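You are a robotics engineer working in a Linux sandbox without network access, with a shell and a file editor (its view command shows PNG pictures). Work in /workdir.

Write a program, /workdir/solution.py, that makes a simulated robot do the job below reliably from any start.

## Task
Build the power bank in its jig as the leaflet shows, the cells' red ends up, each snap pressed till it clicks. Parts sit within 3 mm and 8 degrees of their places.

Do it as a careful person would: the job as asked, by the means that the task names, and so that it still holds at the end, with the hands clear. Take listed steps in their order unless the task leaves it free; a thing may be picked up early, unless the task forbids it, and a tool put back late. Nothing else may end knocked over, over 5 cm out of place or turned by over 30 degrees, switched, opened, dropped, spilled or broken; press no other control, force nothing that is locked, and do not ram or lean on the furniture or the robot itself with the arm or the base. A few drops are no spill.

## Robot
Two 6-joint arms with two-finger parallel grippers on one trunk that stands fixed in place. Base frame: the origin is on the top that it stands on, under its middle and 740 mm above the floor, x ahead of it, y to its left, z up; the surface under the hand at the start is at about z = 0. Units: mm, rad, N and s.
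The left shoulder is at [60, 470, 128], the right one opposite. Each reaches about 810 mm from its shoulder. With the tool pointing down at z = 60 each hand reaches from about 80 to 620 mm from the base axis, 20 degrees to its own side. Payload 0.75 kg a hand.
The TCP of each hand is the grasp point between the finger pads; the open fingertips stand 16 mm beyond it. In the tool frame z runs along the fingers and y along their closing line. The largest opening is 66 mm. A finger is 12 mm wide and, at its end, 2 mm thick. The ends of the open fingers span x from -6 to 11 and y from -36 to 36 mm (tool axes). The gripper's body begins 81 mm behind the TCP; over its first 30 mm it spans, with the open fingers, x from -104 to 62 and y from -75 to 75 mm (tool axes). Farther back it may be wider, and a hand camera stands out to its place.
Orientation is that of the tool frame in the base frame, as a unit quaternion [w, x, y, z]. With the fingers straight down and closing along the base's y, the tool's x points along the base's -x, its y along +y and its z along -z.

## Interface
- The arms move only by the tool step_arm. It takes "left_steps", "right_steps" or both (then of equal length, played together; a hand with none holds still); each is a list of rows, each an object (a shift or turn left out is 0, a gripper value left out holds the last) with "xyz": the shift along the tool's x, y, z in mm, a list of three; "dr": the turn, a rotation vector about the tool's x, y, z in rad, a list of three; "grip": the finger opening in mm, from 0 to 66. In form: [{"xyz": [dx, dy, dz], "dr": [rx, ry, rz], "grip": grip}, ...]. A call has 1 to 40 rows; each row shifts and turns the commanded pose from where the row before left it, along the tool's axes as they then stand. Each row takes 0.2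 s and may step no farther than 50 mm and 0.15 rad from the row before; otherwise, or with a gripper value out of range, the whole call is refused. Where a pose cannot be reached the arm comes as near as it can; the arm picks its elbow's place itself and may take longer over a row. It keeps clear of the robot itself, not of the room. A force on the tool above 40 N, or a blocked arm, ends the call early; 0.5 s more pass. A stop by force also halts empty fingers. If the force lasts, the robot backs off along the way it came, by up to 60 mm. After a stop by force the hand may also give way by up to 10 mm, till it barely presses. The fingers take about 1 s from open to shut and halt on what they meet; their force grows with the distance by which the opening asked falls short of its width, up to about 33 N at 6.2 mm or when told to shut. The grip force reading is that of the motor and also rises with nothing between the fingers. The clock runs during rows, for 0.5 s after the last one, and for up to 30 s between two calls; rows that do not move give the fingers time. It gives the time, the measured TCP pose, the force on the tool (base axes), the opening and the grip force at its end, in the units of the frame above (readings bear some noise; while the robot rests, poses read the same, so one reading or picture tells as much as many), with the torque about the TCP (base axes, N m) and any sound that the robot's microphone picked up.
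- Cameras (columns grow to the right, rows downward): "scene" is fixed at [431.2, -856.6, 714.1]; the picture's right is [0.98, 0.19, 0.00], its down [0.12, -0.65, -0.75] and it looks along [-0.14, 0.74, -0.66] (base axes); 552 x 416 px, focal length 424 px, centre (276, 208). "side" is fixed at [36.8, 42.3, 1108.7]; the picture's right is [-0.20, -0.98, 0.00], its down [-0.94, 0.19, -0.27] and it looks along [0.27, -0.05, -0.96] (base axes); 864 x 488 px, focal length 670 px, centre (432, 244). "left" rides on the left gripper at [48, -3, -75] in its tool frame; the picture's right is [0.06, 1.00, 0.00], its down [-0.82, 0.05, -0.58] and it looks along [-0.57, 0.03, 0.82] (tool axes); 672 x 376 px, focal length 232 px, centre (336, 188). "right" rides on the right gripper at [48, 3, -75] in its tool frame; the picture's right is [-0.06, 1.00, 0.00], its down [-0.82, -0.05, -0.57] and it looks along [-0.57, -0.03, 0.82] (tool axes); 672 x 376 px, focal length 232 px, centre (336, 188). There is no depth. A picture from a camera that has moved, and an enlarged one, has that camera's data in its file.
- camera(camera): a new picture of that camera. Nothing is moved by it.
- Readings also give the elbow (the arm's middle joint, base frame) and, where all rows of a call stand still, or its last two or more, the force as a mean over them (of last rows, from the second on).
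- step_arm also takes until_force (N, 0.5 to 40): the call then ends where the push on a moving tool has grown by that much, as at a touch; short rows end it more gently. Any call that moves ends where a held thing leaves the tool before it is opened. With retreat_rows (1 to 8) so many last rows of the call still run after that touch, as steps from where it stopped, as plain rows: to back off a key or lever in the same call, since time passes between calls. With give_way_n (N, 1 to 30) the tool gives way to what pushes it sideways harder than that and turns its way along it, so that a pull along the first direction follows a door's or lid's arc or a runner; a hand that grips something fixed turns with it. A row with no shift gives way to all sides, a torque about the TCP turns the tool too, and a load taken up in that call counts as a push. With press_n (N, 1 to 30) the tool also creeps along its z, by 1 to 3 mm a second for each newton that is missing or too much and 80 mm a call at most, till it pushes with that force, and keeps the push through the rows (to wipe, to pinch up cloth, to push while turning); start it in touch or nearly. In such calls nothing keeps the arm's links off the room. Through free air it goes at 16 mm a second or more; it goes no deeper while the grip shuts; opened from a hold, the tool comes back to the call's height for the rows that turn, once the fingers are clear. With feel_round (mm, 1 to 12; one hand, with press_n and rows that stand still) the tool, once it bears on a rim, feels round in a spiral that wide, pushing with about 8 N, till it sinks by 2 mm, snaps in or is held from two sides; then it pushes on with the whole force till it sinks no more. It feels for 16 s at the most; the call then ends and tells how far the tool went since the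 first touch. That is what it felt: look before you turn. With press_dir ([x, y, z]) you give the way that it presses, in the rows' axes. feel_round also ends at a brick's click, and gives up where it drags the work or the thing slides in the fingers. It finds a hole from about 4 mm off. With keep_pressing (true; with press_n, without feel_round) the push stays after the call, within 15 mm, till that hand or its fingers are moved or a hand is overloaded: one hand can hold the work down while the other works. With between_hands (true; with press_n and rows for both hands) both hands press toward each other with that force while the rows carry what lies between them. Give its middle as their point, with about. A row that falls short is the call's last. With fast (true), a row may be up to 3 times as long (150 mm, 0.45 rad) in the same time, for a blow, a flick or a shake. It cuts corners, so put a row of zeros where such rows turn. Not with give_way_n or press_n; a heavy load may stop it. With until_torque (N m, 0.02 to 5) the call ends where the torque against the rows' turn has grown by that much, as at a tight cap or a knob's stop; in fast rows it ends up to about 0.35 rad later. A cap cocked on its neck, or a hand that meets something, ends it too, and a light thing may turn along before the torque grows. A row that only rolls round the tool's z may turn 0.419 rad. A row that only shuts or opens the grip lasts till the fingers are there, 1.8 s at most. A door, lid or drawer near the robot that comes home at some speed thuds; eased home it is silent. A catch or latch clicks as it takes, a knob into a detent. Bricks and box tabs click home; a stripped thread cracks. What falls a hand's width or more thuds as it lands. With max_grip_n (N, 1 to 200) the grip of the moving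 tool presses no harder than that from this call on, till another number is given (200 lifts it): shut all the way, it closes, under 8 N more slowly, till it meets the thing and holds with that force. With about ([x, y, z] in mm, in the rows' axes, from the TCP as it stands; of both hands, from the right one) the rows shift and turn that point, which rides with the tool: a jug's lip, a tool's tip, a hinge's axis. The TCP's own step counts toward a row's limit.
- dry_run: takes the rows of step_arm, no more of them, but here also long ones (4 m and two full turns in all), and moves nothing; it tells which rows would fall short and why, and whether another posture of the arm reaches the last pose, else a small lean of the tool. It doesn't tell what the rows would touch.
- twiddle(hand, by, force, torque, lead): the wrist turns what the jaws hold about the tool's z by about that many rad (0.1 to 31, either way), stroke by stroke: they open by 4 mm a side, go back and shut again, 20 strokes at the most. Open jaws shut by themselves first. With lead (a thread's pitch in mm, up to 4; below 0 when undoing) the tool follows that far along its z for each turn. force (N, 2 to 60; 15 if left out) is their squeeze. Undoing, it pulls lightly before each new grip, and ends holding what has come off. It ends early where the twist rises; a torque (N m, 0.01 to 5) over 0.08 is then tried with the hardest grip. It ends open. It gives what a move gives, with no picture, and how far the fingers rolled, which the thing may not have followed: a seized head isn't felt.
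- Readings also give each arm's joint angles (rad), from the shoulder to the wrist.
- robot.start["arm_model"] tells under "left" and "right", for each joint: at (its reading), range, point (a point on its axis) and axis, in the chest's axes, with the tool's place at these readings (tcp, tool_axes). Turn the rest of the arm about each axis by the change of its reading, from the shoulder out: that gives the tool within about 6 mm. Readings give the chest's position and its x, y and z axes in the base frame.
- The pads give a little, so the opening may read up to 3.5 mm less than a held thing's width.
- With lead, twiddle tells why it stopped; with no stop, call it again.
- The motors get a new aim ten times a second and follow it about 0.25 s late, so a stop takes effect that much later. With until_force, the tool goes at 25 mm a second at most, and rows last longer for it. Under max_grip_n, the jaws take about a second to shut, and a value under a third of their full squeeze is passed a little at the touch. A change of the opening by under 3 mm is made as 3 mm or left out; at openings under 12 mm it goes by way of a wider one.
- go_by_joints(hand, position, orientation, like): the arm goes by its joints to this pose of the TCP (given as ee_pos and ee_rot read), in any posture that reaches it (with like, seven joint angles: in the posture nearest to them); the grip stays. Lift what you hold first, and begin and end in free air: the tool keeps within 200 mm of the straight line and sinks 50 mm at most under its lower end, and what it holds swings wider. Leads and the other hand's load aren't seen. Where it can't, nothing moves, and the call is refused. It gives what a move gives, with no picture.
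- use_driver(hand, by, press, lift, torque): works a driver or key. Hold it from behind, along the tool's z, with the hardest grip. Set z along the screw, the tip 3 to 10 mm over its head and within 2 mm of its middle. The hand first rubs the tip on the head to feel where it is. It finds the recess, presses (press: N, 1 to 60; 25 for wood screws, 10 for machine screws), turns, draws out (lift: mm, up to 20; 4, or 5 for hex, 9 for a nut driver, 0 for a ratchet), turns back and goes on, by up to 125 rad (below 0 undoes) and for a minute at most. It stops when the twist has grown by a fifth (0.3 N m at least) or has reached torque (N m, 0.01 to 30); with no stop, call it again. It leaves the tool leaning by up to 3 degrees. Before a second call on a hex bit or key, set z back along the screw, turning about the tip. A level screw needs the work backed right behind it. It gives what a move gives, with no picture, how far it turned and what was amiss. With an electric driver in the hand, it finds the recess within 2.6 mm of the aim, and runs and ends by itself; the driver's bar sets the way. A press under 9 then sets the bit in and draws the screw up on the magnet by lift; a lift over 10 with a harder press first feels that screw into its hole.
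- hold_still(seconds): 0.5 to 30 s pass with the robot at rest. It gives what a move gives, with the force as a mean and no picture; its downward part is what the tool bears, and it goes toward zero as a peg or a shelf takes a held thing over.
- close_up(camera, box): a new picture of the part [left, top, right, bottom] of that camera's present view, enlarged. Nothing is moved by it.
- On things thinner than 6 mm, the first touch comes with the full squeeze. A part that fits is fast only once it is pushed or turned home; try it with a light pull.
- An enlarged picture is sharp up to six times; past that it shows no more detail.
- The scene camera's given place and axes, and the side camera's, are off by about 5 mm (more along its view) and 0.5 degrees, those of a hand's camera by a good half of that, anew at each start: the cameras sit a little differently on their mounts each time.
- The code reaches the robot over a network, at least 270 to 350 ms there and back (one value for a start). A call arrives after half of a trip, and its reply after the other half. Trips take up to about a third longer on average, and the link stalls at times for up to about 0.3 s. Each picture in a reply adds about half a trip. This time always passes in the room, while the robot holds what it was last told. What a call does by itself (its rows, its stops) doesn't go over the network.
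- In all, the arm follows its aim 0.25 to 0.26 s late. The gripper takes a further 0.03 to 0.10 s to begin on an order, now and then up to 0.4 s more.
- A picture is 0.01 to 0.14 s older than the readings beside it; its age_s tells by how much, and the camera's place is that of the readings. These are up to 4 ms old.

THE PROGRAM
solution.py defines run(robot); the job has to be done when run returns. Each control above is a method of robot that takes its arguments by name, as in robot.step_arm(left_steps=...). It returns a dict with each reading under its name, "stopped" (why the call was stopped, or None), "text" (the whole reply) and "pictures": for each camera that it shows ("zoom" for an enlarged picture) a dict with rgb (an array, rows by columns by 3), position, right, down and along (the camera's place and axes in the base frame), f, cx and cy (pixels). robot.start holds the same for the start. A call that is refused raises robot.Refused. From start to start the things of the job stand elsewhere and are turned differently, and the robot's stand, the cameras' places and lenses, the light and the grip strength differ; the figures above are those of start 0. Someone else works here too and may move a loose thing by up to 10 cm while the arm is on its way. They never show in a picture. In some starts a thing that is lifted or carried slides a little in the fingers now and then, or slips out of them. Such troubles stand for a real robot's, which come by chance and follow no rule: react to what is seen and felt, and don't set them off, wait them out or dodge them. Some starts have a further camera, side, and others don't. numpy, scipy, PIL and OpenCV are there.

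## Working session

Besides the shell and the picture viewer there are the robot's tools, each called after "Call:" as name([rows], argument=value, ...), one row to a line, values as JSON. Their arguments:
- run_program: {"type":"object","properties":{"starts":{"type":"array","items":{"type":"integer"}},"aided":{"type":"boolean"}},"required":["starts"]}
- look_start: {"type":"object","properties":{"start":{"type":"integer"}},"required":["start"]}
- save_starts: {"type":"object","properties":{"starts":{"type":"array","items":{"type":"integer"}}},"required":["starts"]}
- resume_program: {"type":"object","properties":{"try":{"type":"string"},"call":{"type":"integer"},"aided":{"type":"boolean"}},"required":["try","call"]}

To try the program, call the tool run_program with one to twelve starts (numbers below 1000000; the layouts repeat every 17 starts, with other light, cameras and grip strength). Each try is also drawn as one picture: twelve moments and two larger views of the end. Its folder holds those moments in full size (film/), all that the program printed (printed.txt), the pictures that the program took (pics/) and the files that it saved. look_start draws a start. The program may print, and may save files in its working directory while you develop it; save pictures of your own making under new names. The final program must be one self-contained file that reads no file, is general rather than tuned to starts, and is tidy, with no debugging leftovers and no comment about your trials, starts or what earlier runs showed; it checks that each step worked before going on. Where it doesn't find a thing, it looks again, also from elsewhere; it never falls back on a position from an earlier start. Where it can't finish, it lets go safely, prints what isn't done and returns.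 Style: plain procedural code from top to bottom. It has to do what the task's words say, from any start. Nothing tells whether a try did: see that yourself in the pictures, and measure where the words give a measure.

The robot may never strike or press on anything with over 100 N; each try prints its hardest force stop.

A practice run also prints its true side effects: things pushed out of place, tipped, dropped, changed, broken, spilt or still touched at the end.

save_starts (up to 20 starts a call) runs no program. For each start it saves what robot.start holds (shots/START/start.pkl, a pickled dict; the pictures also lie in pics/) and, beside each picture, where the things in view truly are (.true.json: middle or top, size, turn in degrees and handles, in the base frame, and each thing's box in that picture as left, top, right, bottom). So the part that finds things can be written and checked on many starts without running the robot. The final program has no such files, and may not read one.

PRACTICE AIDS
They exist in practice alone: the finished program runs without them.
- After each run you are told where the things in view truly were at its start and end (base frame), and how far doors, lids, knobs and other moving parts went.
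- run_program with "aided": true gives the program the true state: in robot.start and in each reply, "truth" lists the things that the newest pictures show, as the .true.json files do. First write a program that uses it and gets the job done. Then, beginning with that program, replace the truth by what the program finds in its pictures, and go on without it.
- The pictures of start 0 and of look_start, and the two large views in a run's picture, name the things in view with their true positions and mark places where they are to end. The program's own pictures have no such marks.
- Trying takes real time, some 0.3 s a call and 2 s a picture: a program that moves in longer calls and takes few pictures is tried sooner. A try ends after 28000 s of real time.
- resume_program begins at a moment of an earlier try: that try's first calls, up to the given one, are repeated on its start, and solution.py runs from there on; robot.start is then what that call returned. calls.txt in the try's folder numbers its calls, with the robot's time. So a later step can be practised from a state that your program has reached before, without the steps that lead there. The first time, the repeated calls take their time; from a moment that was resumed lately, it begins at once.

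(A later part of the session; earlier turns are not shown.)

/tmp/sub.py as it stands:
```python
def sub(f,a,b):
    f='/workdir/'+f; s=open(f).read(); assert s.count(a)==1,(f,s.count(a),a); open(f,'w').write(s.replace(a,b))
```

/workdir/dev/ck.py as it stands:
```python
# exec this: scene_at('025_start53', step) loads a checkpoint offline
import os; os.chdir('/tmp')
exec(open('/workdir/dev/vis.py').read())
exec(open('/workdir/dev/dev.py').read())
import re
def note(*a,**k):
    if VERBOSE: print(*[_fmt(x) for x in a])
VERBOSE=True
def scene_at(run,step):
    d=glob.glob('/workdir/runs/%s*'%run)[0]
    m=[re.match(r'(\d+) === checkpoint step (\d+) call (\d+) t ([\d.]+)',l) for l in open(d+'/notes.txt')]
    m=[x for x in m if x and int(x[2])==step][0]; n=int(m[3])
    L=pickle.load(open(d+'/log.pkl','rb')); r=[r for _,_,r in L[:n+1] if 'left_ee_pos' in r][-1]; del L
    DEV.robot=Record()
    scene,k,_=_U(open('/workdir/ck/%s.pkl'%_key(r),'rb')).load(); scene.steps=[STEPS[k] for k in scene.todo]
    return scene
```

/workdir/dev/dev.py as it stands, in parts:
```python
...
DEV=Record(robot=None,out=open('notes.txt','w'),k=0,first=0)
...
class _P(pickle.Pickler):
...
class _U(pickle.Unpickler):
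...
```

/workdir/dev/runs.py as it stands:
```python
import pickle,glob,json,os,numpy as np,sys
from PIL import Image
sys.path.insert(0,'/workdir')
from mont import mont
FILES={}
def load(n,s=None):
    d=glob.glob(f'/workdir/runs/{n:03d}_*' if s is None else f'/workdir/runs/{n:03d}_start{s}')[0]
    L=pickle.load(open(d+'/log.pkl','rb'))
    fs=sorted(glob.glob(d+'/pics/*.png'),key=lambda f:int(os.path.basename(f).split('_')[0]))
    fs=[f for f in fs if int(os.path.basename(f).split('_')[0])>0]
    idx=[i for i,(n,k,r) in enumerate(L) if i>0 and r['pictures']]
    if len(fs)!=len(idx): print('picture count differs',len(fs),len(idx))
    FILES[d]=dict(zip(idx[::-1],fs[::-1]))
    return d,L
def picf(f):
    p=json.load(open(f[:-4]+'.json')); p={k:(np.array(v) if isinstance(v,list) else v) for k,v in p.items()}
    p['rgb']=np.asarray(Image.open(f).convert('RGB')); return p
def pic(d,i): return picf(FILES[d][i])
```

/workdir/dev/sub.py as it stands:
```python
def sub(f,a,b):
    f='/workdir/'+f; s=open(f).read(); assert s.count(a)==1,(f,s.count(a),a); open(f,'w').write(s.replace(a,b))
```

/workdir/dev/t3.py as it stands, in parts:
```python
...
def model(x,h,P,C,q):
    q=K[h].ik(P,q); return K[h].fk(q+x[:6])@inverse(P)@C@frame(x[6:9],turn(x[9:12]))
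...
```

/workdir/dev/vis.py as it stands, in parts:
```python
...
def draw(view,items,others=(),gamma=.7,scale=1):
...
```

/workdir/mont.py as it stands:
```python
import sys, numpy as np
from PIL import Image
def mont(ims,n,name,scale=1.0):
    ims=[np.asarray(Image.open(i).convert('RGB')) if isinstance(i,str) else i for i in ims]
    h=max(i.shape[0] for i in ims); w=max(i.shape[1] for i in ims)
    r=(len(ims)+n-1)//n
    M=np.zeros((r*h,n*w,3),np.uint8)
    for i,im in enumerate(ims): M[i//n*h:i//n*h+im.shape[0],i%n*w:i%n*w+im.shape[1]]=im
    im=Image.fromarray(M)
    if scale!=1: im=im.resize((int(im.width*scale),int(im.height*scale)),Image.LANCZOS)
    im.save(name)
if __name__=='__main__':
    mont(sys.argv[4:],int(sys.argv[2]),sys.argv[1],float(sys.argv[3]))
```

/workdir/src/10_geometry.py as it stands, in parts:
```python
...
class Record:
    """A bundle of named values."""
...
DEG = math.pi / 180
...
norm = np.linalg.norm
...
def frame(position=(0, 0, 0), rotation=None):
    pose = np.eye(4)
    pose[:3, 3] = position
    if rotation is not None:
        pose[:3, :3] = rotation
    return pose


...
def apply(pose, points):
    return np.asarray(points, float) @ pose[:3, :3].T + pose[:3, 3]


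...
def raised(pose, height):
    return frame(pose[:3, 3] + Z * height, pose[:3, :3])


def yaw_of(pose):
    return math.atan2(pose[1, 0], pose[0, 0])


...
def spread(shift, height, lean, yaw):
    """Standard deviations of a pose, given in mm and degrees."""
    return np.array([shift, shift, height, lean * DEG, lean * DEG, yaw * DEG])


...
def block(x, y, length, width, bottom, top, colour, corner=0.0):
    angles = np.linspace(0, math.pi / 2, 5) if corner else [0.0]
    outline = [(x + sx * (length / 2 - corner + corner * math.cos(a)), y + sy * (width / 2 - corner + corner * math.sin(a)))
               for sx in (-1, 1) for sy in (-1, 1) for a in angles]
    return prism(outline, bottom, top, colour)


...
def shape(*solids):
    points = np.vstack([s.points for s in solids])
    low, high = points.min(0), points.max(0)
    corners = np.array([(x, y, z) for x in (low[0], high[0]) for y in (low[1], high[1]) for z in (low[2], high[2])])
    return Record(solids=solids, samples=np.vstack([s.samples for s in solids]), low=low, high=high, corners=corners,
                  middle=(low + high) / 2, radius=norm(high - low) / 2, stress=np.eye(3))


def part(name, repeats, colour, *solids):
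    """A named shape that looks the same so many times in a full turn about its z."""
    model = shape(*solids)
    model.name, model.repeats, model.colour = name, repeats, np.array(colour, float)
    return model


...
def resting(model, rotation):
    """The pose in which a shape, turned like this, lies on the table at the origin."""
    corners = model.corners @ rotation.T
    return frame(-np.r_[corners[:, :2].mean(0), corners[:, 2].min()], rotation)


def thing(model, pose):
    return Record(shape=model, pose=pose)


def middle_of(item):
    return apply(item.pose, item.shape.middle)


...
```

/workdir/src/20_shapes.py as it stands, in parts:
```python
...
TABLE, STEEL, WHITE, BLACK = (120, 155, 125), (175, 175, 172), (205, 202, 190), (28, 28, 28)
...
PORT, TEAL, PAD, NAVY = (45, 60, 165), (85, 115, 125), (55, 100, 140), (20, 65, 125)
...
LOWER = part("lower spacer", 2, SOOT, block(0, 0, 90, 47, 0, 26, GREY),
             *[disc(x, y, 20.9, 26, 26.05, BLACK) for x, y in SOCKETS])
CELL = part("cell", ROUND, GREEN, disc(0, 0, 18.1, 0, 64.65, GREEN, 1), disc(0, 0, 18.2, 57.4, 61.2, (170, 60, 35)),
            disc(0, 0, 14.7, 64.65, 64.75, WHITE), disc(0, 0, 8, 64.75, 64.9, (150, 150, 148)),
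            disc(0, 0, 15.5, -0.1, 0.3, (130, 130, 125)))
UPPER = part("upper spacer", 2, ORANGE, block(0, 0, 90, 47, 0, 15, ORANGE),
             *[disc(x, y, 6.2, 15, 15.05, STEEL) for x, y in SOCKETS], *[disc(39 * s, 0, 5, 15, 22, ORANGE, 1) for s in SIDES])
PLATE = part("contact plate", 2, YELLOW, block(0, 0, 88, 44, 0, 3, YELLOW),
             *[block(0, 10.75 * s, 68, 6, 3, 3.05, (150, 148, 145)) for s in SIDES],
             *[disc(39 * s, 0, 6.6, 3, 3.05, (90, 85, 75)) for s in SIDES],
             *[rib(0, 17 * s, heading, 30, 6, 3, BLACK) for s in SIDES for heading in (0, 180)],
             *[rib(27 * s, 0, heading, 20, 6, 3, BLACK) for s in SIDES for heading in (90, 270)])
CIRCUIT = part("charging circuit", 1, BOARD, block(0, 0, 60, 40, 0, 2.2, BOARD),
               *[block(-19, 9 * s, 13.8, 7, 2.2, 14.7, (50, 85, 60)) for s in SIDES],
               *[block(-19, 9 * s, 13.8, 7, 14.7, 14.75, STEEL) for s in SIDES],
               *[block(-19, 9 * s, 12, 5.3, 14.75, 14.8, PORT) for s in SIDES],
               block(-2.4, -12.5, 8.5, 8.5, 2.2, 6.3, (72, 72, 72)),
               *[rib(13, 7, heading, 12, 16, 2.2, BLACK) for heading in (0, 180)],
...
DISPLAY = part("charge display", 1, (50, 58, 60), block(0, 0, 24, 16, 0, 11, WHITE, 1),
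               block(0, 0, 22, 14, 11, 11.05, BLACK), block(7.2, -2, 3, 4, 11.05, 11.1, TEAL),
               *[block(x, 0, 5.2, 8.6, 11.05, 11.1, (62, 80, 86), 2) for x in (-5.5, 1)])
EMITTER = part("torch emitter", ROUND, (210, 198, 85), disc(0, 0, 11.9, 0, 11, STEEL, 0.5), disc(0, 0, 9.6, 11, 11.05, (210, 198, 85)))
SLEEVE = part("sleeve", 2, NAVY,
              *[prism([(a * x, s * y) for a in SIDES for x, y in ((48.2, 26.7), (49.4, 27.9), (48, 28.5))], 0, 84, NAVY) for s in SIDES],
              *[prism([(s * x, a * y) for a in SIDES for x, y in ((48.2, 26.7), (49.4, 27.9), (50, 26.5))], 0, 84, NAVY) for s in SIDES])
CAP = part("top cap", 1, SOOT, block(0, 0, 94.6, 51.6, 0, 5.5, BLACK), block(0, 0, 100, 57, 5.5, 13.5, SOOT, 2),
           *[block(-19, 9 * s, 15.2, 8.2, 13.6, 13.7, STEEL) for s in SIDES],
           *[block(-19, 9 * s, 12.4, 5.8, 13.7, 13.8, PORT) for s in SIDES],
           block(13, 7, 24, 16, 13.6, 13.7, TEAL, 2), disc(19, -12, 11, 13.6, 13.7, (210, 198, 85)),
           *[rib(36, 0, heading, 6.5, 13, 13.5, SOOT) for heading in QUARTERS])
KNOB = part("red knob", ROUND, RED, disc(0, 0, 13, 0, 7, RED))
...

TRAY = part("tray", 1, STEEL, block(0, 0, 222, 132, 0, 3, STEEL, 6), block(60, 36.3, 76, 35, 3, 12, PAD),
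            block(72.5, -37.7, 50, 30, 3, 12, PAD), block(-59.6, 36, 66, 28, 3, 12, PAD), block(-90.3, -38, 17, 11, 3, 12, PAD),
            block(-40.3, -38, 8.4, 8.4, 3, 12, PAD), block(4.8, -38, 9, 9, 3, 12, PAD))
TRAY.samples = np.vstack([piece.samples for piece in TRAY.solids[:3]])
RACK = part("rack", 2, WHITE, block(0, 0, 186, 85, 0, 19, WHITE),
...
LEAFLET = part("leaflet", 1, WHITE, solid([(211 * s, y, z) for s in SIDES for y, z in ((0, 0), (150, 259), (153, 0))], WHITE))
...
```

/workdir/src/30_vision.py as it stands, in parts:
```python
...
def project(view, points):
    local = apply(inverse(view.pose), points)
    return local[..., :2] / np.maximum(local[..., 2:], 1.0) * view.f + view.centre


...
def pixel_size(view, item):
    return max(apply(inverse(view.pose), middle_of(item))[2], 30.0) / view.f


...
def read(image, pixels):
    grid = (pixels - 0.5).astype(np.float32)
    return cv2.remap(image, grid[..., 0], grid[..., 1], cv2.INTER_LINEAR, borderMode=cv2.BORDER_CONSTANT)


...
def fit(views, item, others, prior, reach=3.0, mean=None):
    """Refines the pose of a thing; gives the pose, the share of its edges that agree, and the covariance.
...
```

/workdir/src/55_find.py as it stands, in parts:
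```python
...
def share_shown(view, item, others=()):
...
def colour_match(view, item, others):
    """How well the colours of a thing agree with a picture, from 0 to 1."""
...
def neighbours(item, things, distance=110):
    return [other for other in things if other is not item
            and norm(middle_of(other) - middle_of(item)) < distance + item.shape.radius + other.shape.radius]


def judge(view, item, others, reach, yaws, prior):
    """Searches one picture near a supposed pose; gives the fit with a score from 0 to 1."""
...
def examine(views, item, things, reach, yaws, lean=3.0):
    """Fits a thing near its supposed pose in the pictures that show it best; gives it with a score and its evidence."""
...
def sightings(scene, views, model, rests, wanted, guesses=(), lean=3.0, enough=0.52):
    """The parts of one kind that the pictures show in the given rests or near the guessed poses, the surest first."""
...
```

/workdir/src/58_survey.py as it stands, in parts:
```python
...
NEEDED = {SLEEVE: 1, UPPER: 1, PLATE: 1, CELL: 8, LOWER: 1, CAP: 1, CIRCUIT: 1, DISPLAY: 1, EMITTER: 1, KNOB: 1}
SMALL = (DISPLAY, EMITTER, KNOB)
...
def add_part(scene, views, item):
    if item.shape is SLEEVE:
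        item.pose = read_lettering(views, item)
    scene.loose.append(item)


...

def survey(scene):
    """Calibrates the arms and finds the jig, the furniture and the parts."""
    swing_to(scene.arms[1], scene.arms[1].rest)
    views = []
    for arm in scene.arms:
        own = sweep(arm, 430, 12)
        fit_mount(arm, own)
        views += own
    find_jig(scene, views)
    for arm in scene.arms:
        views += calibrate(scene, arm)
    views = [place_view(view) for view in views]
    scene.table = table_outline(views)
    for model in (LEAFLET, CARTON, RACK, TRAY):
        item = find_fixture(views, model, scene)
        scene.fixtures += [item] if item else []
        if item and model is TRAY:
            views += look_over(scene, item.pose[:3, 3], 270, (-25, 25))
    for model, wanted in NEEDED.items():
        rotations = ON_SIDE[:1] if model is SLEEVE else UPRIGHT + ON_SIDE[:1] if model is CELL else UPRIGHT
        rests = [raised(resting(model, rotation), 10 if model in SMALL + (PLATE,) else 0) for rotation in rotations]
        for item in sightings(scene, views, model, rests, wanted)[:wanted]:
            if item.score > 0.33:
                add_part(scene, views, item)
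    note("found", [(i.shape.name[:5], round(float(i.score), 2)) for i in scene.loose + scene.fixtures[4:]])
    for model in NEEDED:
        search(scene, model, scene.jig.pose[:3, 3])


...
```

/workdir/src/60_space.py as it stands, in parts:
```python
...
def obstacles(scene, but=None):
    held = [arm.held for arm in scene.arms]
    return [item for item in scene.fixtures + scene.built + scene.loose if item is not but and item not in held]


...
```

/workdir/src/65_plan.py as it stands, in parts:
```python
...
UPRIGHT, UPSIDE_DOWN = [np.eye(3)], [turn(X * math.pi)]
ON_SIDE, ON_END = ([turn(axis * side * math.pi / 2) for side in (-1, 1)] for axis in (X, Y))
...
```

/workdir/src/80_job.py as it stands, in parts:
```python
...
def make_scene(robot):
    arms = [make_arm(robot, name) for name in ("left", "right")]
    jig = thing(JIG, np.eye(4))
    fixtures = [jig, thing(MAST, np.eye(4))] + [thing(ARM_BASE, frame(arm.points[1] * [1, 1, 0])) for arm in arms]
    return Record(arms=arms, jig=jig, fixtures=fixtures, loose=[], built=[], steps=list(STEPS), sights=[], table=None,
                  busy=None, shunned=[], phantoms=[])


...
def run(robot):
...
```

```bash
cd /workdir && python3 mont.py view/a.png 2 1 runs/027_start87/v/113.jpg runs/027_start87/v/117.jpg runs/027_start89/v/122.jpg runs/027_start89/v/123.jpg; python3 - <<'E'
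exec(open('/workdir/dev/ck.py').read())
for s in (87,89,80,90):
    sc=scene_at('027_start%d'%s,0)
    print(s,[(i.shape.name[:9],middle_of(i).round().tolist(),round(yaw_of(i.pose)/DEG),round(float(i.score),2)) for i in sc.fixtures[4:]+sc.loose if i.shape in(LEAFLET,TRAY,EMITTER,DISPLAY,KNOB,PLATE)])
E
grep -h "candidate\|closer\|SETBACK" runs/027_start80/notes.txt runs/027_start90/notes.txt | cut -c1-100 | tail -22
```

```text
87 [('leaflet', [647.0, 25.0, 130.0], -91, 0.55), ('tray', [279.0, -232.0, 6.0], -59, 0.38), ('contact p', [278.0, -163.0, 15.0], 121, 0.61), ('charge di', [199.0, -175.0, 15.0], -59, 0.78), ('torch emi', [672.0, 315.0, 11.0], 0, 0.37), ('red knob', [250.0, -255.0, 12.0], 0, 0.45)]
89 [('leaflet', [658.0, 57.0, 130.0], -90, 0.84), ('tray', [322.0, -205.0, 6.0], -86, 0.83), ('contact p', [353.0, -144.0, 16.0], 94, 0.61), ('charge di', [458.0, -74.0, 1.0], 71, 0.47), ('torch emi', [281.0, -169.0, 19.0], 0, 0.7), ('red knob', [284.0, -213.0, 13.0], 0, 0.43)]
80 [('leaflet', [640.0, -61.0, 130.0], -88, 0.44), ('tray', [335.0, -276.0, 6.0], -90, 0.86), ('contact p', [371.0, -217.0, 15.0], 90, 0.66), ('charge di', [298.0, -185.0, 17.0], -90, 0.82), ('red knob', [297.0, -279.0, 15.0], -2, 0.64), ('torch emi', [572.0, -170.0, 10.0], -180, 0.71)]
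90 [('leaflet', [653.0, -50.0, 130.0], -90, 0.28), ('tray', [220.0, -260.0, 6.0], -116, 0.88), ('contact p', [278.0, -221.0, 16.0], 64, 0.65), ('charge di', [437.0, 63.0, -3.0], 93, 0.56), ('torch emi', [203.0, -208.0, 18.0], 0, 0.74), ('red knob', [185.0, -246.0, 12.0], -1, 0.45)]
565 closer torch emitter 0.54 [ 571.2 -155.1   12.1] 87 #137
565 SETBACK no way to move the torch emitter
571 candidate torch emitter 0.63 [ 568.7 -155.1   13.7] 87 #138
575 closer torch emitter 0.40 [ 571.3 -154.8   15.2] 85 #139
575 SETBACK no way to move the torch emitter
581 candidate torch emitter 0.64 [ 567.9 -156.    16.7] 86 #140
585 closer torch emitter 0.54 [ 568.5 -156.1   17.3] 86 #141
598 SETBACK the fingers did not close on the torch emitter
606 candidate torch emitter 0.38 [ 368.6 -111.6    7.8] 179 #145
610 closer torch emitter 0.74 [ 366.1 -118.5    1.3] 172 #146
610 SETBACK no way to move the torch emitter
616 candidate torch emitter 0.54 [ 365.7 -118.4    1.3] 172 #147
620 closer torch emitter 0.67 [ 280.5 -122.4    9.9] 100 #148
623 SETBACK the torch emitter is not where it was
631 candidate torch emitter 0.74 [ 302.  -235.2    7.7] 0 #150
635 closer torch emitter 0.75 [ 297.7 -233.7   14.6] 2 #151
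640 SETBACK the torch emitter is not where it was
648 candidate torch emitter 0.66 [ 296.8 -233.3   15.5] 1 #154
652 closer torch emitter 0.70 [ 297.8 -233.8   15.1] 1 #155
470 SETBACK no way to move the charge display
477 candidate charge display 0.70 [ 217.7 -179.7    5.5] 4 #118
482 closer charge display 0.81 [ 227.3 -160.8   13.4] 1 #119
```

View /workdir/view/a.png

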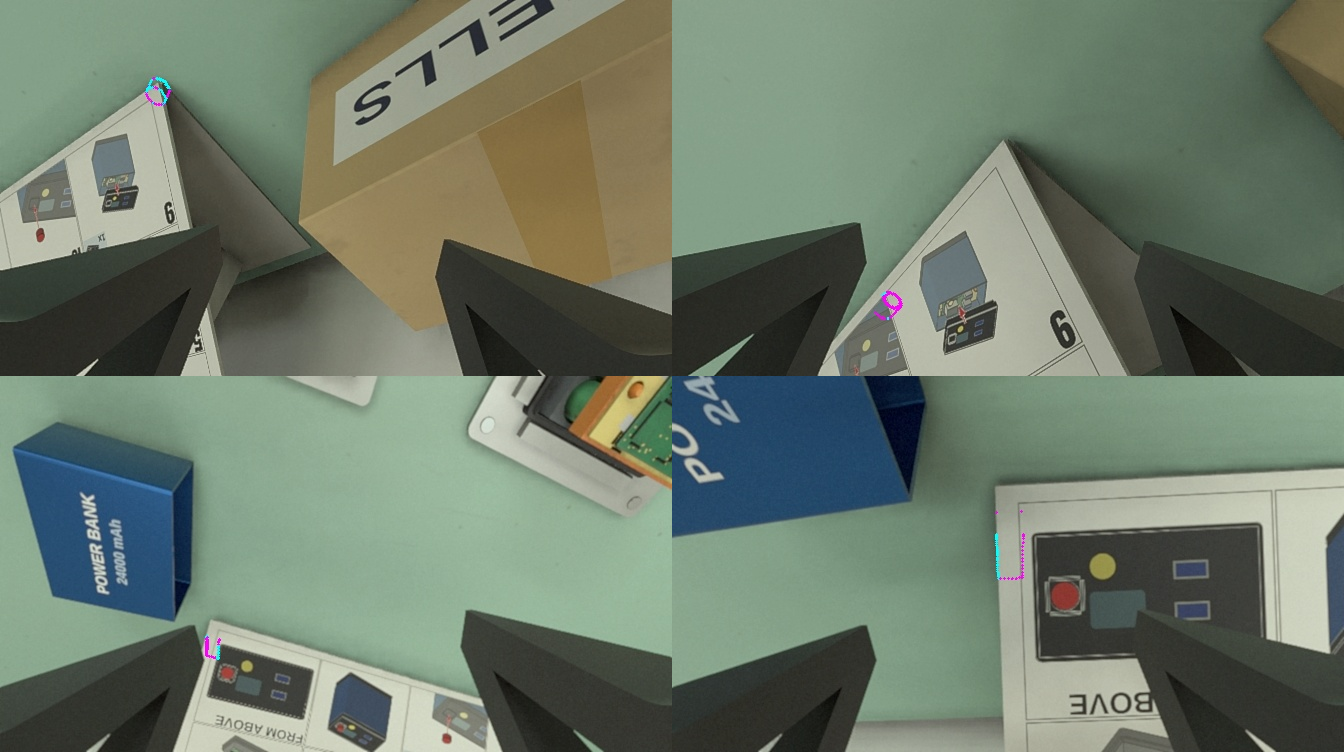

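```bash
cd /workdir && cat dev/t7.py; python3 - <<'E'
import pickle
L=pickle.load(open('runs/027_start89/log.pkl','rb'))
cur={}
for _,_,r in L[:70]:
    cur={**cur,**{t['name']:t for t in r.get('truth') or []}}
print([k for k in cur if 'round cell' not in k])
E
python3 - <<'E'
import sys; sys.path.insert(0,'/workdir/dev')
from runs import *
fs=[]
for s in (80,87,89,90):
    d,L=load(27,s); c=[i for i in sorted(FILES[d]) if i<70]; 
    n=int([l for l in open(d+'/notes.txt') if 'found' in l][0].split()[0]); fs+=[FILES[d][i] for i in c if i<=n][-2:] if s!=80 else [FILES[d][i] for i in c][-3:-1]; del L
import subprocess; subprocess.run(['python3','mont.py','view/a.png','2','1']+fs)
E
```

```text
exec(open('/workdir/dev/s0.py').read())
from multiprocessing import Pool
def note(*a,**k): pass
def g(k):
    A,views,tr,jig,scene=scene_of(k); scene.arms=list(A.values()); scene.built=[]; scene.phantoms=[]; scene.jig=scene.fixtures[0]; t0=time.process_time(); o=[]
    for a in scene.arms: a.held=None
    T=[true_thing(t) for t in tr if t['name']!='electronics board']
    for model, wanted in NEEDED.items():
        rotations = ON_SIDE[:1] if model is SLEEVE else UPRIGHT + ON_SIDE[:1] if model is CELL else UPRIGHT
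        rests = [raised(resting(model, rotation), 10 if model in SMALL + (PLATE,) else 0) for rotation in rotations]
        got=sightings(scene, views, model, rests, wanted); w=''
        for item in got[:wanted]:
            if item.score > 0.33: add_part(scene, views, item)
            e=min([norm(middle_of(t)-middle_of(item)) for t in T if t.shape is model],default=-1)
            w+=' %d%s'%(100*item.score,'' if e<5 else '!%d'%e)+('L' if tilt_of(item.pose)>1 and model is CELL else '')
            if model is SLEEVE: w+='y%d'%((yaw_of(item.pose)/DEG-[t for t in tr if 'sleeve' in t['name']][0]['yaw']+90)%360-90)
        o.append(model.name[:3]+w+('(%d)'%(100*got[wanted].score) if len(got)>wanted else ''))
    return '%d %s t%.0f'%(k[1],' '.join(o),time.process_time()-t0)
with Pool(2) as p: print('\n'.join(p.map(g,STARTS)))
['lower cell spacer', 'upper cell spacer', 'contact plate', 'charging circuit', 'charge display', 'torch emitter', 'blue sleeve', 'top cap']
```

View /workdir/view/a.png

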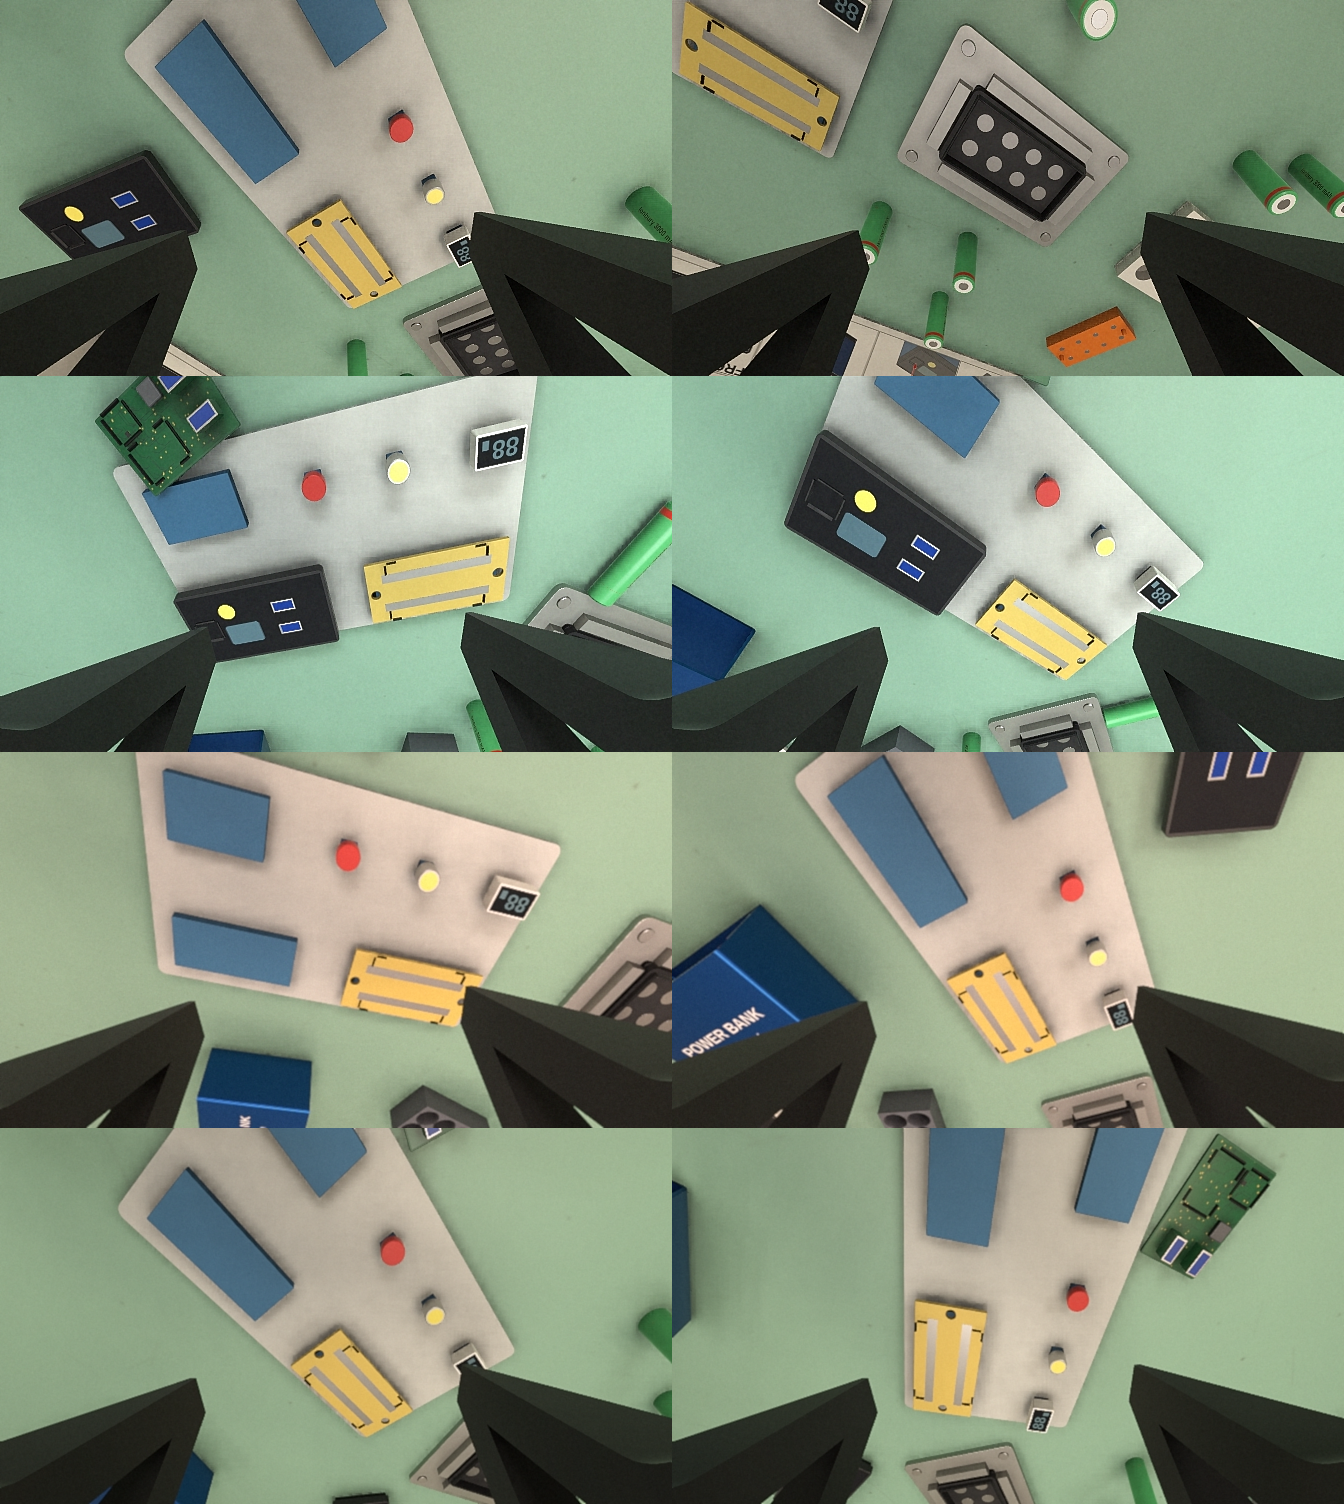

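```bash
cd /workdir && cat dev/base.py | head -40; python3 - <<'E'
exec(open('/workdir/dev/sub.py').read())
sub('src/58_survey.py','''    for model, wanted in NEEDED.items():
        rotations = ON_SIDE[:1] if model is SLEEVE else UPRIGHT + ON_SIDE[:1] if model is CELL else UPRIGHT
        rests = [raised(resting(model, rotation), 10 if model in SMALL + (PLATE,) else 0) for rotation in rotations]
        for item in sightings(scene, views, model, rests, wanted)[:wanted]:
            if item.score > 0.33:
                add_part(scene, views, item)
    note(''','''    for model in NEEDED:
        find_parts(scene, views, model)
    note(''')
sub('src/58_survey.py','''def survey(scene):''','''def on_pad(scene, model):
    """The pose that a part would have on its pad, if the tray has one for it."""
    return [item.pose @ frame((*PADS[model][:2], 12)) for item in scene.fixtures if item.shape is TRAY and model in PADS]


def find_parts(scene, views, model):
    """Adds the parts of one kind that the pictures show: on the tray's pad, or else anywhere on the table."""
    found = [examine(views, thing(model, pose), obstacles(scene), 7, np.array([-6, 0, 6]) * DEG) for pose in on_pad(scene, model)]
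    note("pad", model.name, [item.score for item in found])
    if not found or found[0].score < 0.45:
        rotations = ON_SIDE[:1] if model is SLEEVE else UPRIGHT + ON_SIDE[:1] if model is CELL else UPRIGHT
        found = sightings(scene, views, model, [resting(model, rotation) for rotation in rotations], NEEDED[model], on_pad(scene, model))
    for item in found[:NEEDED[model]]:
        if item.score > 0.33:
            add_part(scene, views, item)


def survey(scene):''')
sub('src/20_shapes.py','''TRAY = part("tray", 1, STEEL, block(0, 0, 222, 132, 0, 3, STEEL, 6), block(60, 36.3, 76, 35, 3, 12, PAD),
            block(72.5, -37.7, 50, 30, 3, 12, PAD), block(-59.6, 36, 66, 28, 3, 12, PAD), block(-90.3, -38, 17, 11, 3, 12, PAD),
            block(-40.3, -38, 8.4, 8.4, 3, 12, PAD), block(4.8, -38, 9, 9, 3, 12, PAD))
''','''PADS = {CAP: (60, 36.3, 76, 35), CIRCUIT: (72.5, -37.7, 50, 30), PLATE: (-59.6, 36, 66, 28), DISPLAY: (-90.3, -38, 17, 11),
        EMITTER: (-40.3, -38, 8.4, 8.4), KNOB: (4.8, -38, 9, 9)}
TRAY = part("tray", 1, STEEL, block(0, 0, 222, 132, 0, 3, STEEL, 6), *[block(*pad, 3, 12, PAD) for pad in PADS.values()])
''')
E
cat > dev/rp.py <<'E'
# replays a run's survey up to the search for parts, and caches scene and views: rp.py run...
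import os; os.chdir('/tmp')
exec(open('/workdir/dev/vis.py').read())
exec(open('/workdir/dev/dev.py').read())
def note(*a,**k): pass
class Done(Exception): pass
class Fake:
    Refused=KeyError
    def __init__(s,run):
        b,n=run.split('_start'); s.d,s.L=load(int(b),int(n)); s.L=s.L[:110]; s.i=0; s.start=dict(s.L[0][2])
        s.start['pictures']={k:picf(glob.glob(s.d+'/pics/000_%s.png'%k)[0]) for k in('left','right')} if glob.glob(s.d+'/pics/000_left.png') else s.start['pictures']
    def __getattr__(s,n):
        def f(**kw):
            s.i+=1; m,k,r=s.L[s.i]
            assert m==n,(s.i,m,n)
            return {**r,'pictures':{'zoom':pic(s.d,s.i)}} if n=='close_up' else r
        return f
def cache(run):
    global find_parts
    DEV.robot=Fake(run); scene=make_scene(DEV.robot); keep=find_parts
    def stop(scene,views,model):
        cur={}
        for _,_,r in DEV.robot.L[:DEV.robot.i]:
            if r.get('truth') and len(r['truth'])>len(cur): cur=r['truth']
        for v in views: v.rgb=cv2.imencode('.png',v.rgb)[1]
        _P(open('/workdir/cache/%s.pkl'%run,'wb')).dump((scene,views,cur)); raise Done
    find_parts=stop
    try: survey(scene)
    except Done: print(run,'ok',end='; ',flush=True)
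    except AssertionError as e: print(run,'diverged',e)
    find_parts=keep
def cached(run):
    DEV.robot=Record(); scene,views,truth=_U(open('/workdir/cache/%s.pkl'%run,'rb')).load()
    for v in views: v.rgb=cv2.imdecode(v.rgb,1)
    return scene,views,truth
if __name__=='__main__' and sys.argv[0].endswith('rp.py'):
    for run in sys.argv[1:]: cache(run)
E
mkdir -p cache; ls runs/027_start80/pics | head -5; export OPENBLAS_NUM_THREADS=1; time python3 dev/rp.py 027_start80
```

```text
import numpy as np, pickle, math, time
from scipy.spatial.transform import Rotation as Rot
def q2R(q): return Rot.from_quat([q[1],q[2],q[3],q[0]]).as_matrix()
def R2q(R):
    q=Rot.from_matrix(R).as_quat(); return [float(q[3]),float(q[0]),float(q[1]),float(q[2])]
def rv(v): return Rot.from_rotvec(v).as_matrix()
def lg(R): return Rot.from_matrix(R).as_rotvec()
def T(R=None,p=(0,0,0)):
    M=np.eye(4)
    if R is not None: M[:3,:3]=R
    M[:3,3]=p; return M
def inv(M):
    return T(M[:3,:3].T,-M[:3,:3].T@M[:3,3])
DOWN=np.diag([-1.,1,-1])
def Rz(a): return rv([0,0,a])
def Rx(a): return rv([a,0,0])
def Ry(a): return rv([0,a,0])
D=math.pi/180
class Log:
    def __init__(s,robot):
        s.tag=None; s.robot=robot; s.start=robot.start; s.Refused=robot.Refused; s.log=[('start',{},s.strip(robot.start))]; s.tag=None
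    def strip(s,r):
        r=dict(r); r['pictures']={k:{a:b for a,b in v.items() if a!='rgb'} for k,v in r.get('pictures',{}).items()}; r['tag']=getattr(s,'tag',None); r['wall']=time.time(); return r
    def __getattr__(s,n):
        def f(**k):
            r=getattr(s.robot,n)(**k); s.log.append((n,k,s.strip(r))); return r
        return f
    def save(s): pickle.dump(s.log,open('log.pkl','wb'))
def pose(r,h): return T(q2R(r[h+'_ee_rot']),r[h+'_ee_pos'])
def rows_to(A,B,step=35,turn=0.12,n=None):
    w=lg(A[:3,:3].T@B[:3,:3]); d=B[:3,3]-A[:3,3]
    n=n or max(1,math.ceil(np.linalg.norm(d)/step),math.ceil(np.linalg.norm(w)/turn))
    return [{"xyz":((A[:3,:3]@rv(w*i/n)).T@d/n).tolist(),"dr":(w/n).tolist()} for i in range(n)]
class Arm:
    def __init__(s,robot,h): s.r=robot; s.h=h; s.cmd=pose(robot.start,h); s.last=robot.start
    def go(s,B,still=1,grip=None,step=35,**k):
        rows=rows_to(s.cmd,B,step)+[{} for _ in range(still)]
        if grip is not None: rows[0]['grip']=grip
        s.last=s.r.step_arm(**{s.h+'_steps':rows},**k); s.cmd=B.copy(); return s.last
    def pose(s): return pose(s.last,s.h)
000_left.json
000_left.png
000_right.json
000_right.png
000_scene.json
027_start80 ok; 
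real	0m18.427s
user	0m16.996s
sys	0m0.316s
```

```bash
cd /workdir && export OPENBLAS_NUM_THREADS=1; ls -d runs/02[567]_* | xargs -n1 basename | xargs -P2 -n3 python3 dev/rp.py 2>&1 | sed 's/02._start//g' | tail -5; cat > dev/sv.py <<'E'
import sys; A=sys.argv[1:]; sys.argv=['x']
exec(open('/workdir/dev/rp.py').read())
NAMES={LOWER:'lower',UPPER:'upper',PLATE:'contact',CIRCUIT:'charging',DISPLAY:'charge d',EMITTER:'torch',SLEEVE:'blue',CAP:'top',CELL:'round'}
for run in A:
    scene,views,truth=cached(run); o=[]; P={}
    def note(*a,**k):
        if a[0]=='pad' and a[2]: P[a[1]]=a[2][0]
    for m in [globals()[n] for n in os.environ.get('M','SLEEVE UPPER PLATE CELL LOWER CAP CIRCUIT DISPLAY EMITTER KNOB').split()]:
        find_parts(scene,views,m); got=[i for i in scene.loose if i.shape is m]; w=''
        for i in got:
            e=min([norm(np.array(t['centre'][:2])-middle_of(i)[:2]) for t in truth if m in NAMES and t['name'].startswith(NAMES[m])],default=0)
            if m is not CELL or e>16 or i.score<.6: w+=' %d%s'%(100*i.score,'!%d'%e if e>16 else '')
        o.append(m.name[:4]+w+('(%d)'%(100*P[m.name]) if m.name in P and (not got or got[0].score!=P[m.name]) else '')+(' MISSING' if len(got)<NEEDED[m] else ''))
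    print(run[-2:],*o,'|',*['%s %d'%(f.shape.name[:4],100*f.score) for f in scene.fixtures[4:]],flush=True)
E
```

```text
51 ok; 54 ok; 52 ok; 55 ok; 53 ok; 56 ok; 57 ok; 60 ok; 61 ok; 58 ok; 59 ok; 63 ok; 62 ok; 66 ok; 64 ok; 70 ok; 65 ok; 72 ok; 73 ok; 76 ok; 74 ok; 77 ok; 75 ok; 78 ok; 79 ok; 82 ok; 80 ok; 83 ok; 81 ok; 84 ok; 85 ok; 88 ok; 86 ok; 89 ok; 87 ok; 90 ok; 
```

```bash
cd /workdir && export OPENBLAS_NUM_THREADS=1; ls cache | sed 's/.pkl//' | M="PLATE CAP CIRCUIT DISPLAY EMITTER KNOB" xargs -P2 -n6 python3 dev/sv.py 2>&1 | sort | tail -40
```

```text
51 cont 62 top  83(14) char 78(22) char 82 torc 73 red  58 | leaf 59 cart 59 rack 64 tray 90
52 cont 61 top  88(14) char 81(28) char 75 torc 73 red  41(41) | leaf 34 cart 60 rack 70 tray 86
53 cont 63 top  87 char 75(20) char 77 torc 70 red  48 | leaf 46 cart 74 rack 79 tray 25
54 cont 58 top  89(9) char 81(27) char 82 torc 76 red  50 | leaf 63 cart 48 rack 68 tray 88
55 cont 53 top  85(12) char 80(23) char 76 torc 70 red  42(37) | leaf 30 cart 66 rack 67 tray 81
56 cont 64 top  83(12) char 78(22) char 79 torc 73 red  44(44) | leaf 46 cart 20 rack 77 tray 82
57 cont 56 top  87(19) char 79(17) char 78 torc 73 red  37(37) | leaf 63 cart 66 rack 73 tray 69
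58 cont 62 top  92(12) char 83(22) char 85 torc 80 red  60 | leaf 58 cart 58 rack 78 tray 69
59 cont 64 top  76(14) char 84(24) char 82 torc 78 red  42(44) | leaf 38 cart 59 rack 78 tray 79
60 cont 60 top  89(12) char 81(24) char 81 torc 76 red  38(38) | leaf 47 cart 62 rack 81 tray 83
61 cont 59 top  84(12) char 86(23) char 76 torc 57 red  40(40) | leaf 21 cart 64 rack 74 tray 81
62 cont 64 top  83(15) char(20) MISSING char 80 torc 76 red  61 | leaf 46 cart 55 rack 81 tray 85
63 cont 61 top  84(16) char(22) MISSING char 81 torc 67 red  49(37) | leaf 38 cart 67 rack 72 tray 69
64 cont 59 top  84(15) char 81(22) char 78 torc 79 red  55 | leaf 40 cart 26 rack 63 tray 90
65 cont 55 top  87(19) char 76(23) char 81 torc 67 red  49 | leaf 37 cart 59 tray 63
66 cont 63 top  89(13) char 83(25) char 81 torc 79 red  59 | leaf 33 cart 79 rack 80 tray 83
70 cont 65 top  87 char 78(20) char 78 torc 72 red  36(36) | leaf 36 cart 77 rack 79 tray 24
72 cont 61 top  71(12) char 73(20) char 69 torc 65 red  49 | leaf 35 cart 46 rack 78 tray 62
73 cont 56 top  89(11) char 86(21) char 84 torc 72 red  35(35) | leaf 30 cart 23 rack 78 tray 95
74 cont 57 top  84(13) char 71(23) char 70 torc 69 red  39(39) | leaf 48 cart 68 rack 73 tray 80
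75 cont 63 top  90(12) char 79(28) char 84 torc 79 red  64 | leaf 47 cart 60 rack 79 tray 82
76 cont 63 top  70(15) char 77(23) char 83 torc 75 red  57 | leaf 44 cart 67 rack 78 tray 78
77 cont 63 top  84(15) char 77(22) char 75 torc 57 red  52 | leaf 47 cart 40 rack 77 tray 77
78 cont 59 top  90(15) char 84(31) char 78 torc 64 red  38(39) | leaf 40 cart 70 rack 69 tray 63
79 cont 63 top  85(15) char(23) MISSING char 80 torc 69 red  43(43) | leaf 36 cart 51 rack 70 tray 87
80 cont 66 top  89(16) char(25) MISSING char 82 torc 78 red  60 | leaf 44 cart 66 rack 67 tray 85
81 cont 60 top  88(13) char 80(17) char 78 torc 74 red  43(43) | leaf 43 cart 49 rack 77 tray 75
82 cont 59 top  84(13) char 75(25) char 70 torc 68 red  45 | leaf 61 cart 60 rack 74 tray 53
83 cont 56 top  87(11) char 84(25) char 80 torc 78 red  54 | leaf 46 cart 83 rack 81 tray 75
84 cont 65 top  87 char 82(21) char 80 torc 76 red  60 | leaf 55 cart 59 rack 69 tray 41
85 cont 60 top  82(13) char 79(25) char 80 torc 76 red  48 | leaf 76 cart 62 rack 73 tray 83
86 cont 59 top  90(15) char 82(18) char 77 torc 75 red  45 | leaf 41 cart 65 rack 81 tray 93
87 cont 61 top  86 char 76(20) char 78 torc 71 red  45 | leaf 55 cart 74 rack 79 tray 37
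88 cont 61 top  90(12) char 83(23) char 84 torc 80 red  51 | leaf 55 cart 35 rack 67 tray 85
89 cont 61 top  86(13) char 79(23) char 78 torc 71 red  47 | leaf 83 cart 68 rack 65 tray 83
90 cont 64 top  84(14) char 79(23) char 81 torc 72 red  45 | leaf 28 cart 33 rack 80 tray 87
```

```bash
cd /workdir && export OPENBLAS_NUM_THREADS=1; grep -h found runs/027_start80/notes.txt runs/027_start79/notes.txt | grep -o "'charg[^)]*" | tr '\n' ' '; cat > dev/fx.py <<'E'
import sys; A=sys.argv[1:]; sys.argv=['x']
exec(open('/workdir/dev/rp.py').read())
ims=[]
for a in A:
    run,name=a.split(':'); scene,views,truth=cached(glob.glob('/workdir/cache/*t%s.pkl'%run)[0].split('/')[-1][:-4]); m=globals()[name]
    it=[f for f in scene.fixtures if f.shape is m][0]
    near=sorted(views,key=lambda v:-share_shown(v,it)/pixel_size(v,it))[:5]
    r=fit(near,it,[],spread(25,.1,.01,8),8); print(a,r.quality,r.support,middle_of(it),yaw_of(it.pose)/DEG)
    ims.append(np.hstack([cv2.resize(draw(v,[it]),(448,250),interpolation=cv2.INTER_AREA) for v in near[:3]]))
cv2.imwrite('/workdir/view/a.png',np.vstack(ims)[...,::-1])
E
python3 dev/fx.py 61:LEAFLET 90:LEAFLET 56:CARTON 73:CARTON 53:TRAY
```

```text
'charg', 0.79 'charg', 0.82 'charg', 0.78 'charg', 0.82 61:LEAFLET 0.6255718406712424 79.71933276092625 [656.2 -63.  129.5] -91.48785864993901
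90:LEAFLET 0.507533146524678 67.12880664977445 [653.3 -49.7 129.5] -89.85966374832948
56:CARTON 0.3240952502087148 106.24161339101565 [680.3 403.6  65. ] 83.27165529114028
73:CARTON 0.29855505965466705 94.24734409931105 [676.  402.5  65. ] 81.75022116364468
53:TRAY 0.19774078382109328 250.6047363469492 [ 281.1 -227.8    6. ] -53.809242865080144
```

View /workdir/view/a.png

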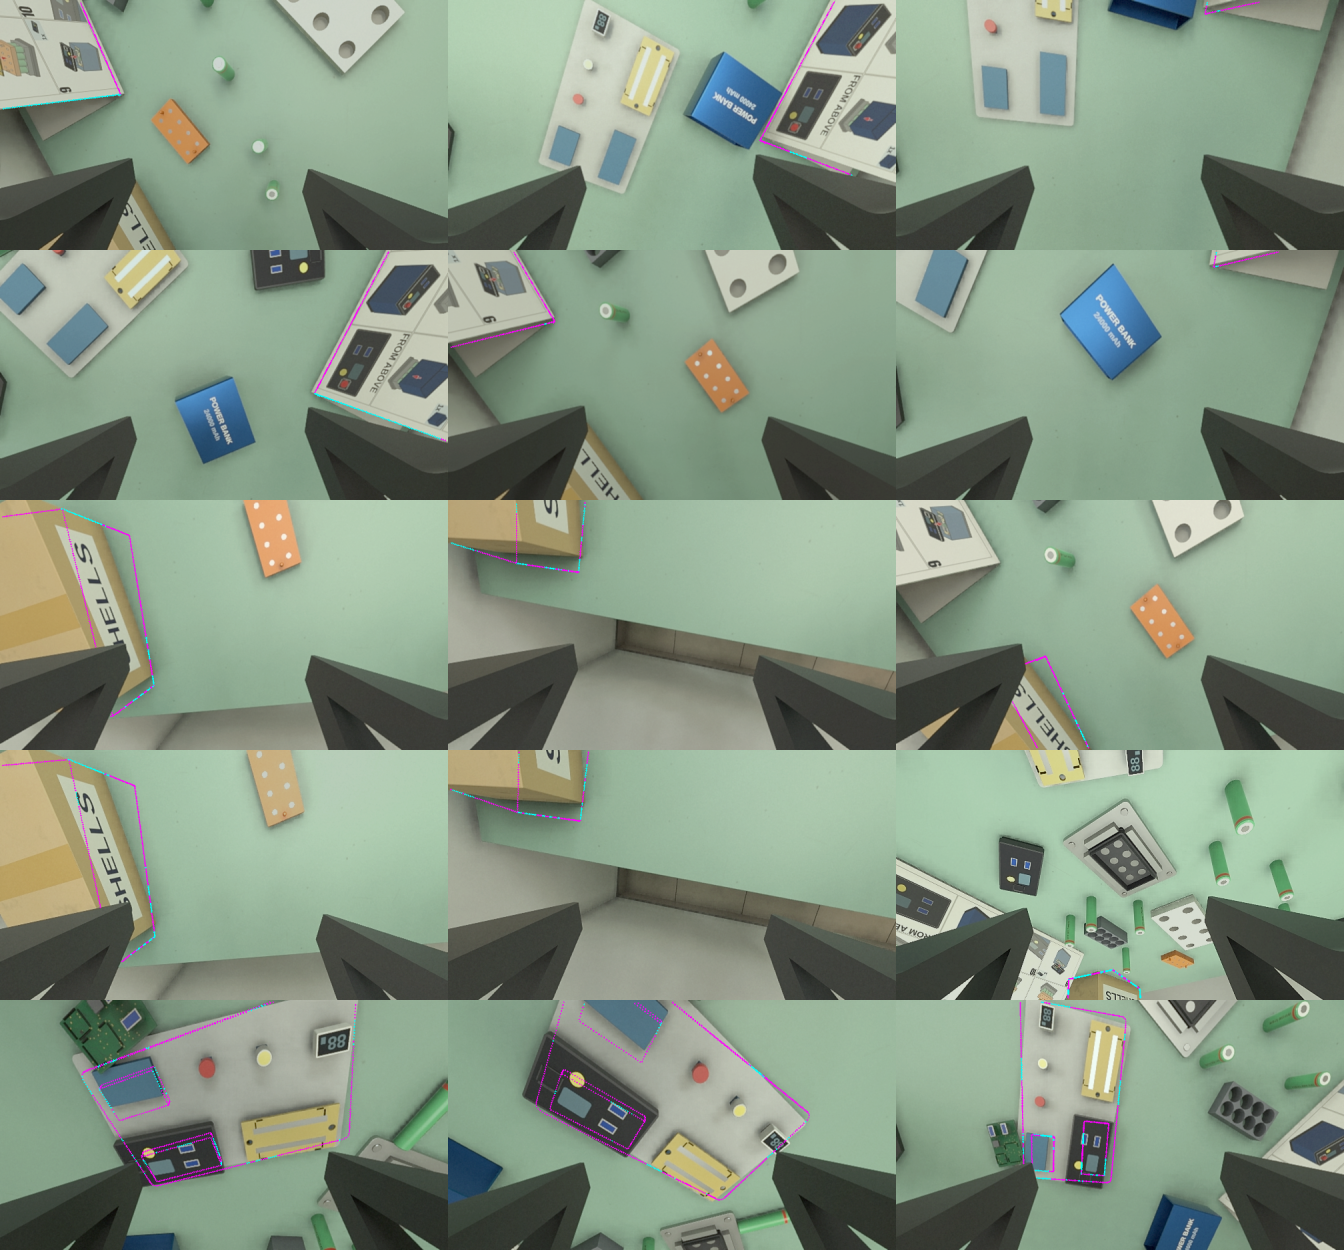

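```bash
cd /workdir && export OPENBLAS_NUM_THREADS=1; sed -n '/^def cast/,/^def [a-z_]*(/p' src/10_geometry.py | head -40; cat > /tmp/k.py <<'E'
import sys; sys.argv=['x']
exec(open('/workdir/dev/rp.py').read())
ims=[]
for run in ('026_start73','026_start70','025_start57','025_start60','027_start80'):
    scene,views,truth=cached(run); it=examine(views,thing(KNOB,on_pad(scene,KNOB)[0]),obstacles(scene),7,[0])
    near=sorted(views,key=lambda v:-share_shown(v,it)**2/pixel_size(v,it))[:4]; row=[]
    for v in near:
        r=judge(v,it,neighbours(it,obstacles(scene)),5,[0],spread(5,8,3,10)); t=thing(KNOB,r.pose); c=project(v,apply(r.pose,Z*7))
        print(run[-2:],'q %.2f sup %.1f col %.2f'%(r.quality,r.support,colour_match(v,t,[])),v.rgb[int(c[1]),int(c[0])],end=' | ')
        h=int(14/pixel_size(v,t)); row.append(cv2.resize(cv2.getRectSubPix(draw(v,[t],gamma=1,scale=4),(8*h,8*h),tuple(map(float,c*4))),(200,200)))
    print(); ims.append(np.hstack(row))
cv2.imwrite('/workdir/view/a.png',np.vstack(ims)[...,::-1])
E
python3 /tmp/k.py
```

```text
def cast(origin, rays, things):
    """Distance, colour and owner of what each unit ray meets first; the table lies behind everything."""
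    distance = np.full(len(rays), 1e4)
    colour = np.tile(np.array(TABLE, float), (len(rays), 1))
    owner = np.full(len(rays), -1)
    for number, item in enumerate(things):
        start = apply(inverse(item.pose), origin)
        local = rays @ item.pose[:3, :3]
        to_middle = item.shape.middle - start
        if (to_middle @ to_middle - (local @ to_middle) ** 2).min() > item.shape.radius ** 2:
            continue
        for piece in item.shape.solids:
            to_middle = piece.middle - start
            near = np.flatnonzero(to_middle @ to_middle - (local @ to_middle) ** 2 < piece.radius ** 2)
            if not len(near):
                continue
            slope = local[near] @ piece.planes[:, :3].T + 1e-12
            reach = -(piece.planes[:, :3] @ start + piece.planes[:, 3]) / slope
            entries = np.where(slope < 0, reach, -1e9)
            enter, leave = entries.max(1), np.where(slope > 0, reach, 1e9).min(1)
            hit = (enter < leave) & (enter > 0) & (enter < distance[near])
            upward = piece.planes[entries[hit].argmax(1), :3] @ item.pose[2, :3]
            distance[near[hit]], owner[near[hit]] = enter[hit], number
            colour[near[hit]] = piece.colour * (0.62 + 0.38 * np.clip(upward, -0.3, 1))[:, None]
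    return distance, colour, owner

73 q 0.92 sup 25.1 col 0.14 [193  89  79] | 73 q 0.95 sup 20.7 col 0.18 [200  88  77] | 73 q 0.95 sup 18.6 col 0.03 [200 107  90] | 73 q 0.94 sup 17.0 col 0.10 [170  77  67] | 
70 q 0.91 sup 26.2 col 0.10 [167  78  69] | 70 q 0.95 sup 27.2 col 0.22 [157  65  56] | 70 q 0.93 sup 19.9 col 0.06 [195  98  82] | 70 q 0.95 sup 18.1 col 0.05 [160  78  66] | 
57 q 0.89 sup 23.3 col 0.19 [147  63  55] | 57 q 0.86 sup 22.2 col 0.10 [158  77  68] | 57 q 0.92 sup 19.6 col 0.13 [172  78  66] | 57 q 0.93 sup 17.4 col 0.18 [162  68  57] | 
60 q 0.90 sup 25.4 col 0.23 [173  72  62] | 60 q 0.92 sup 22.5 col 0.18 [179  79  69] | 60 q 0.95 sup 19.4 col 0.04 [195  98  85] | 60 q 0.94 sup 16.8 col 0.16 [173  74  63] | 
80 q 0.92 sup 26.8 col 0.40 [154  56  48] | 80 q 0.93 sup 26.0 col 0.30 [182  75  66] | 80 q 0.85 sup 12.5 col 0.61 [203  60  49] | 80 q 0.95 sup 18.3 col 0.05 [188  93  80] | 
```

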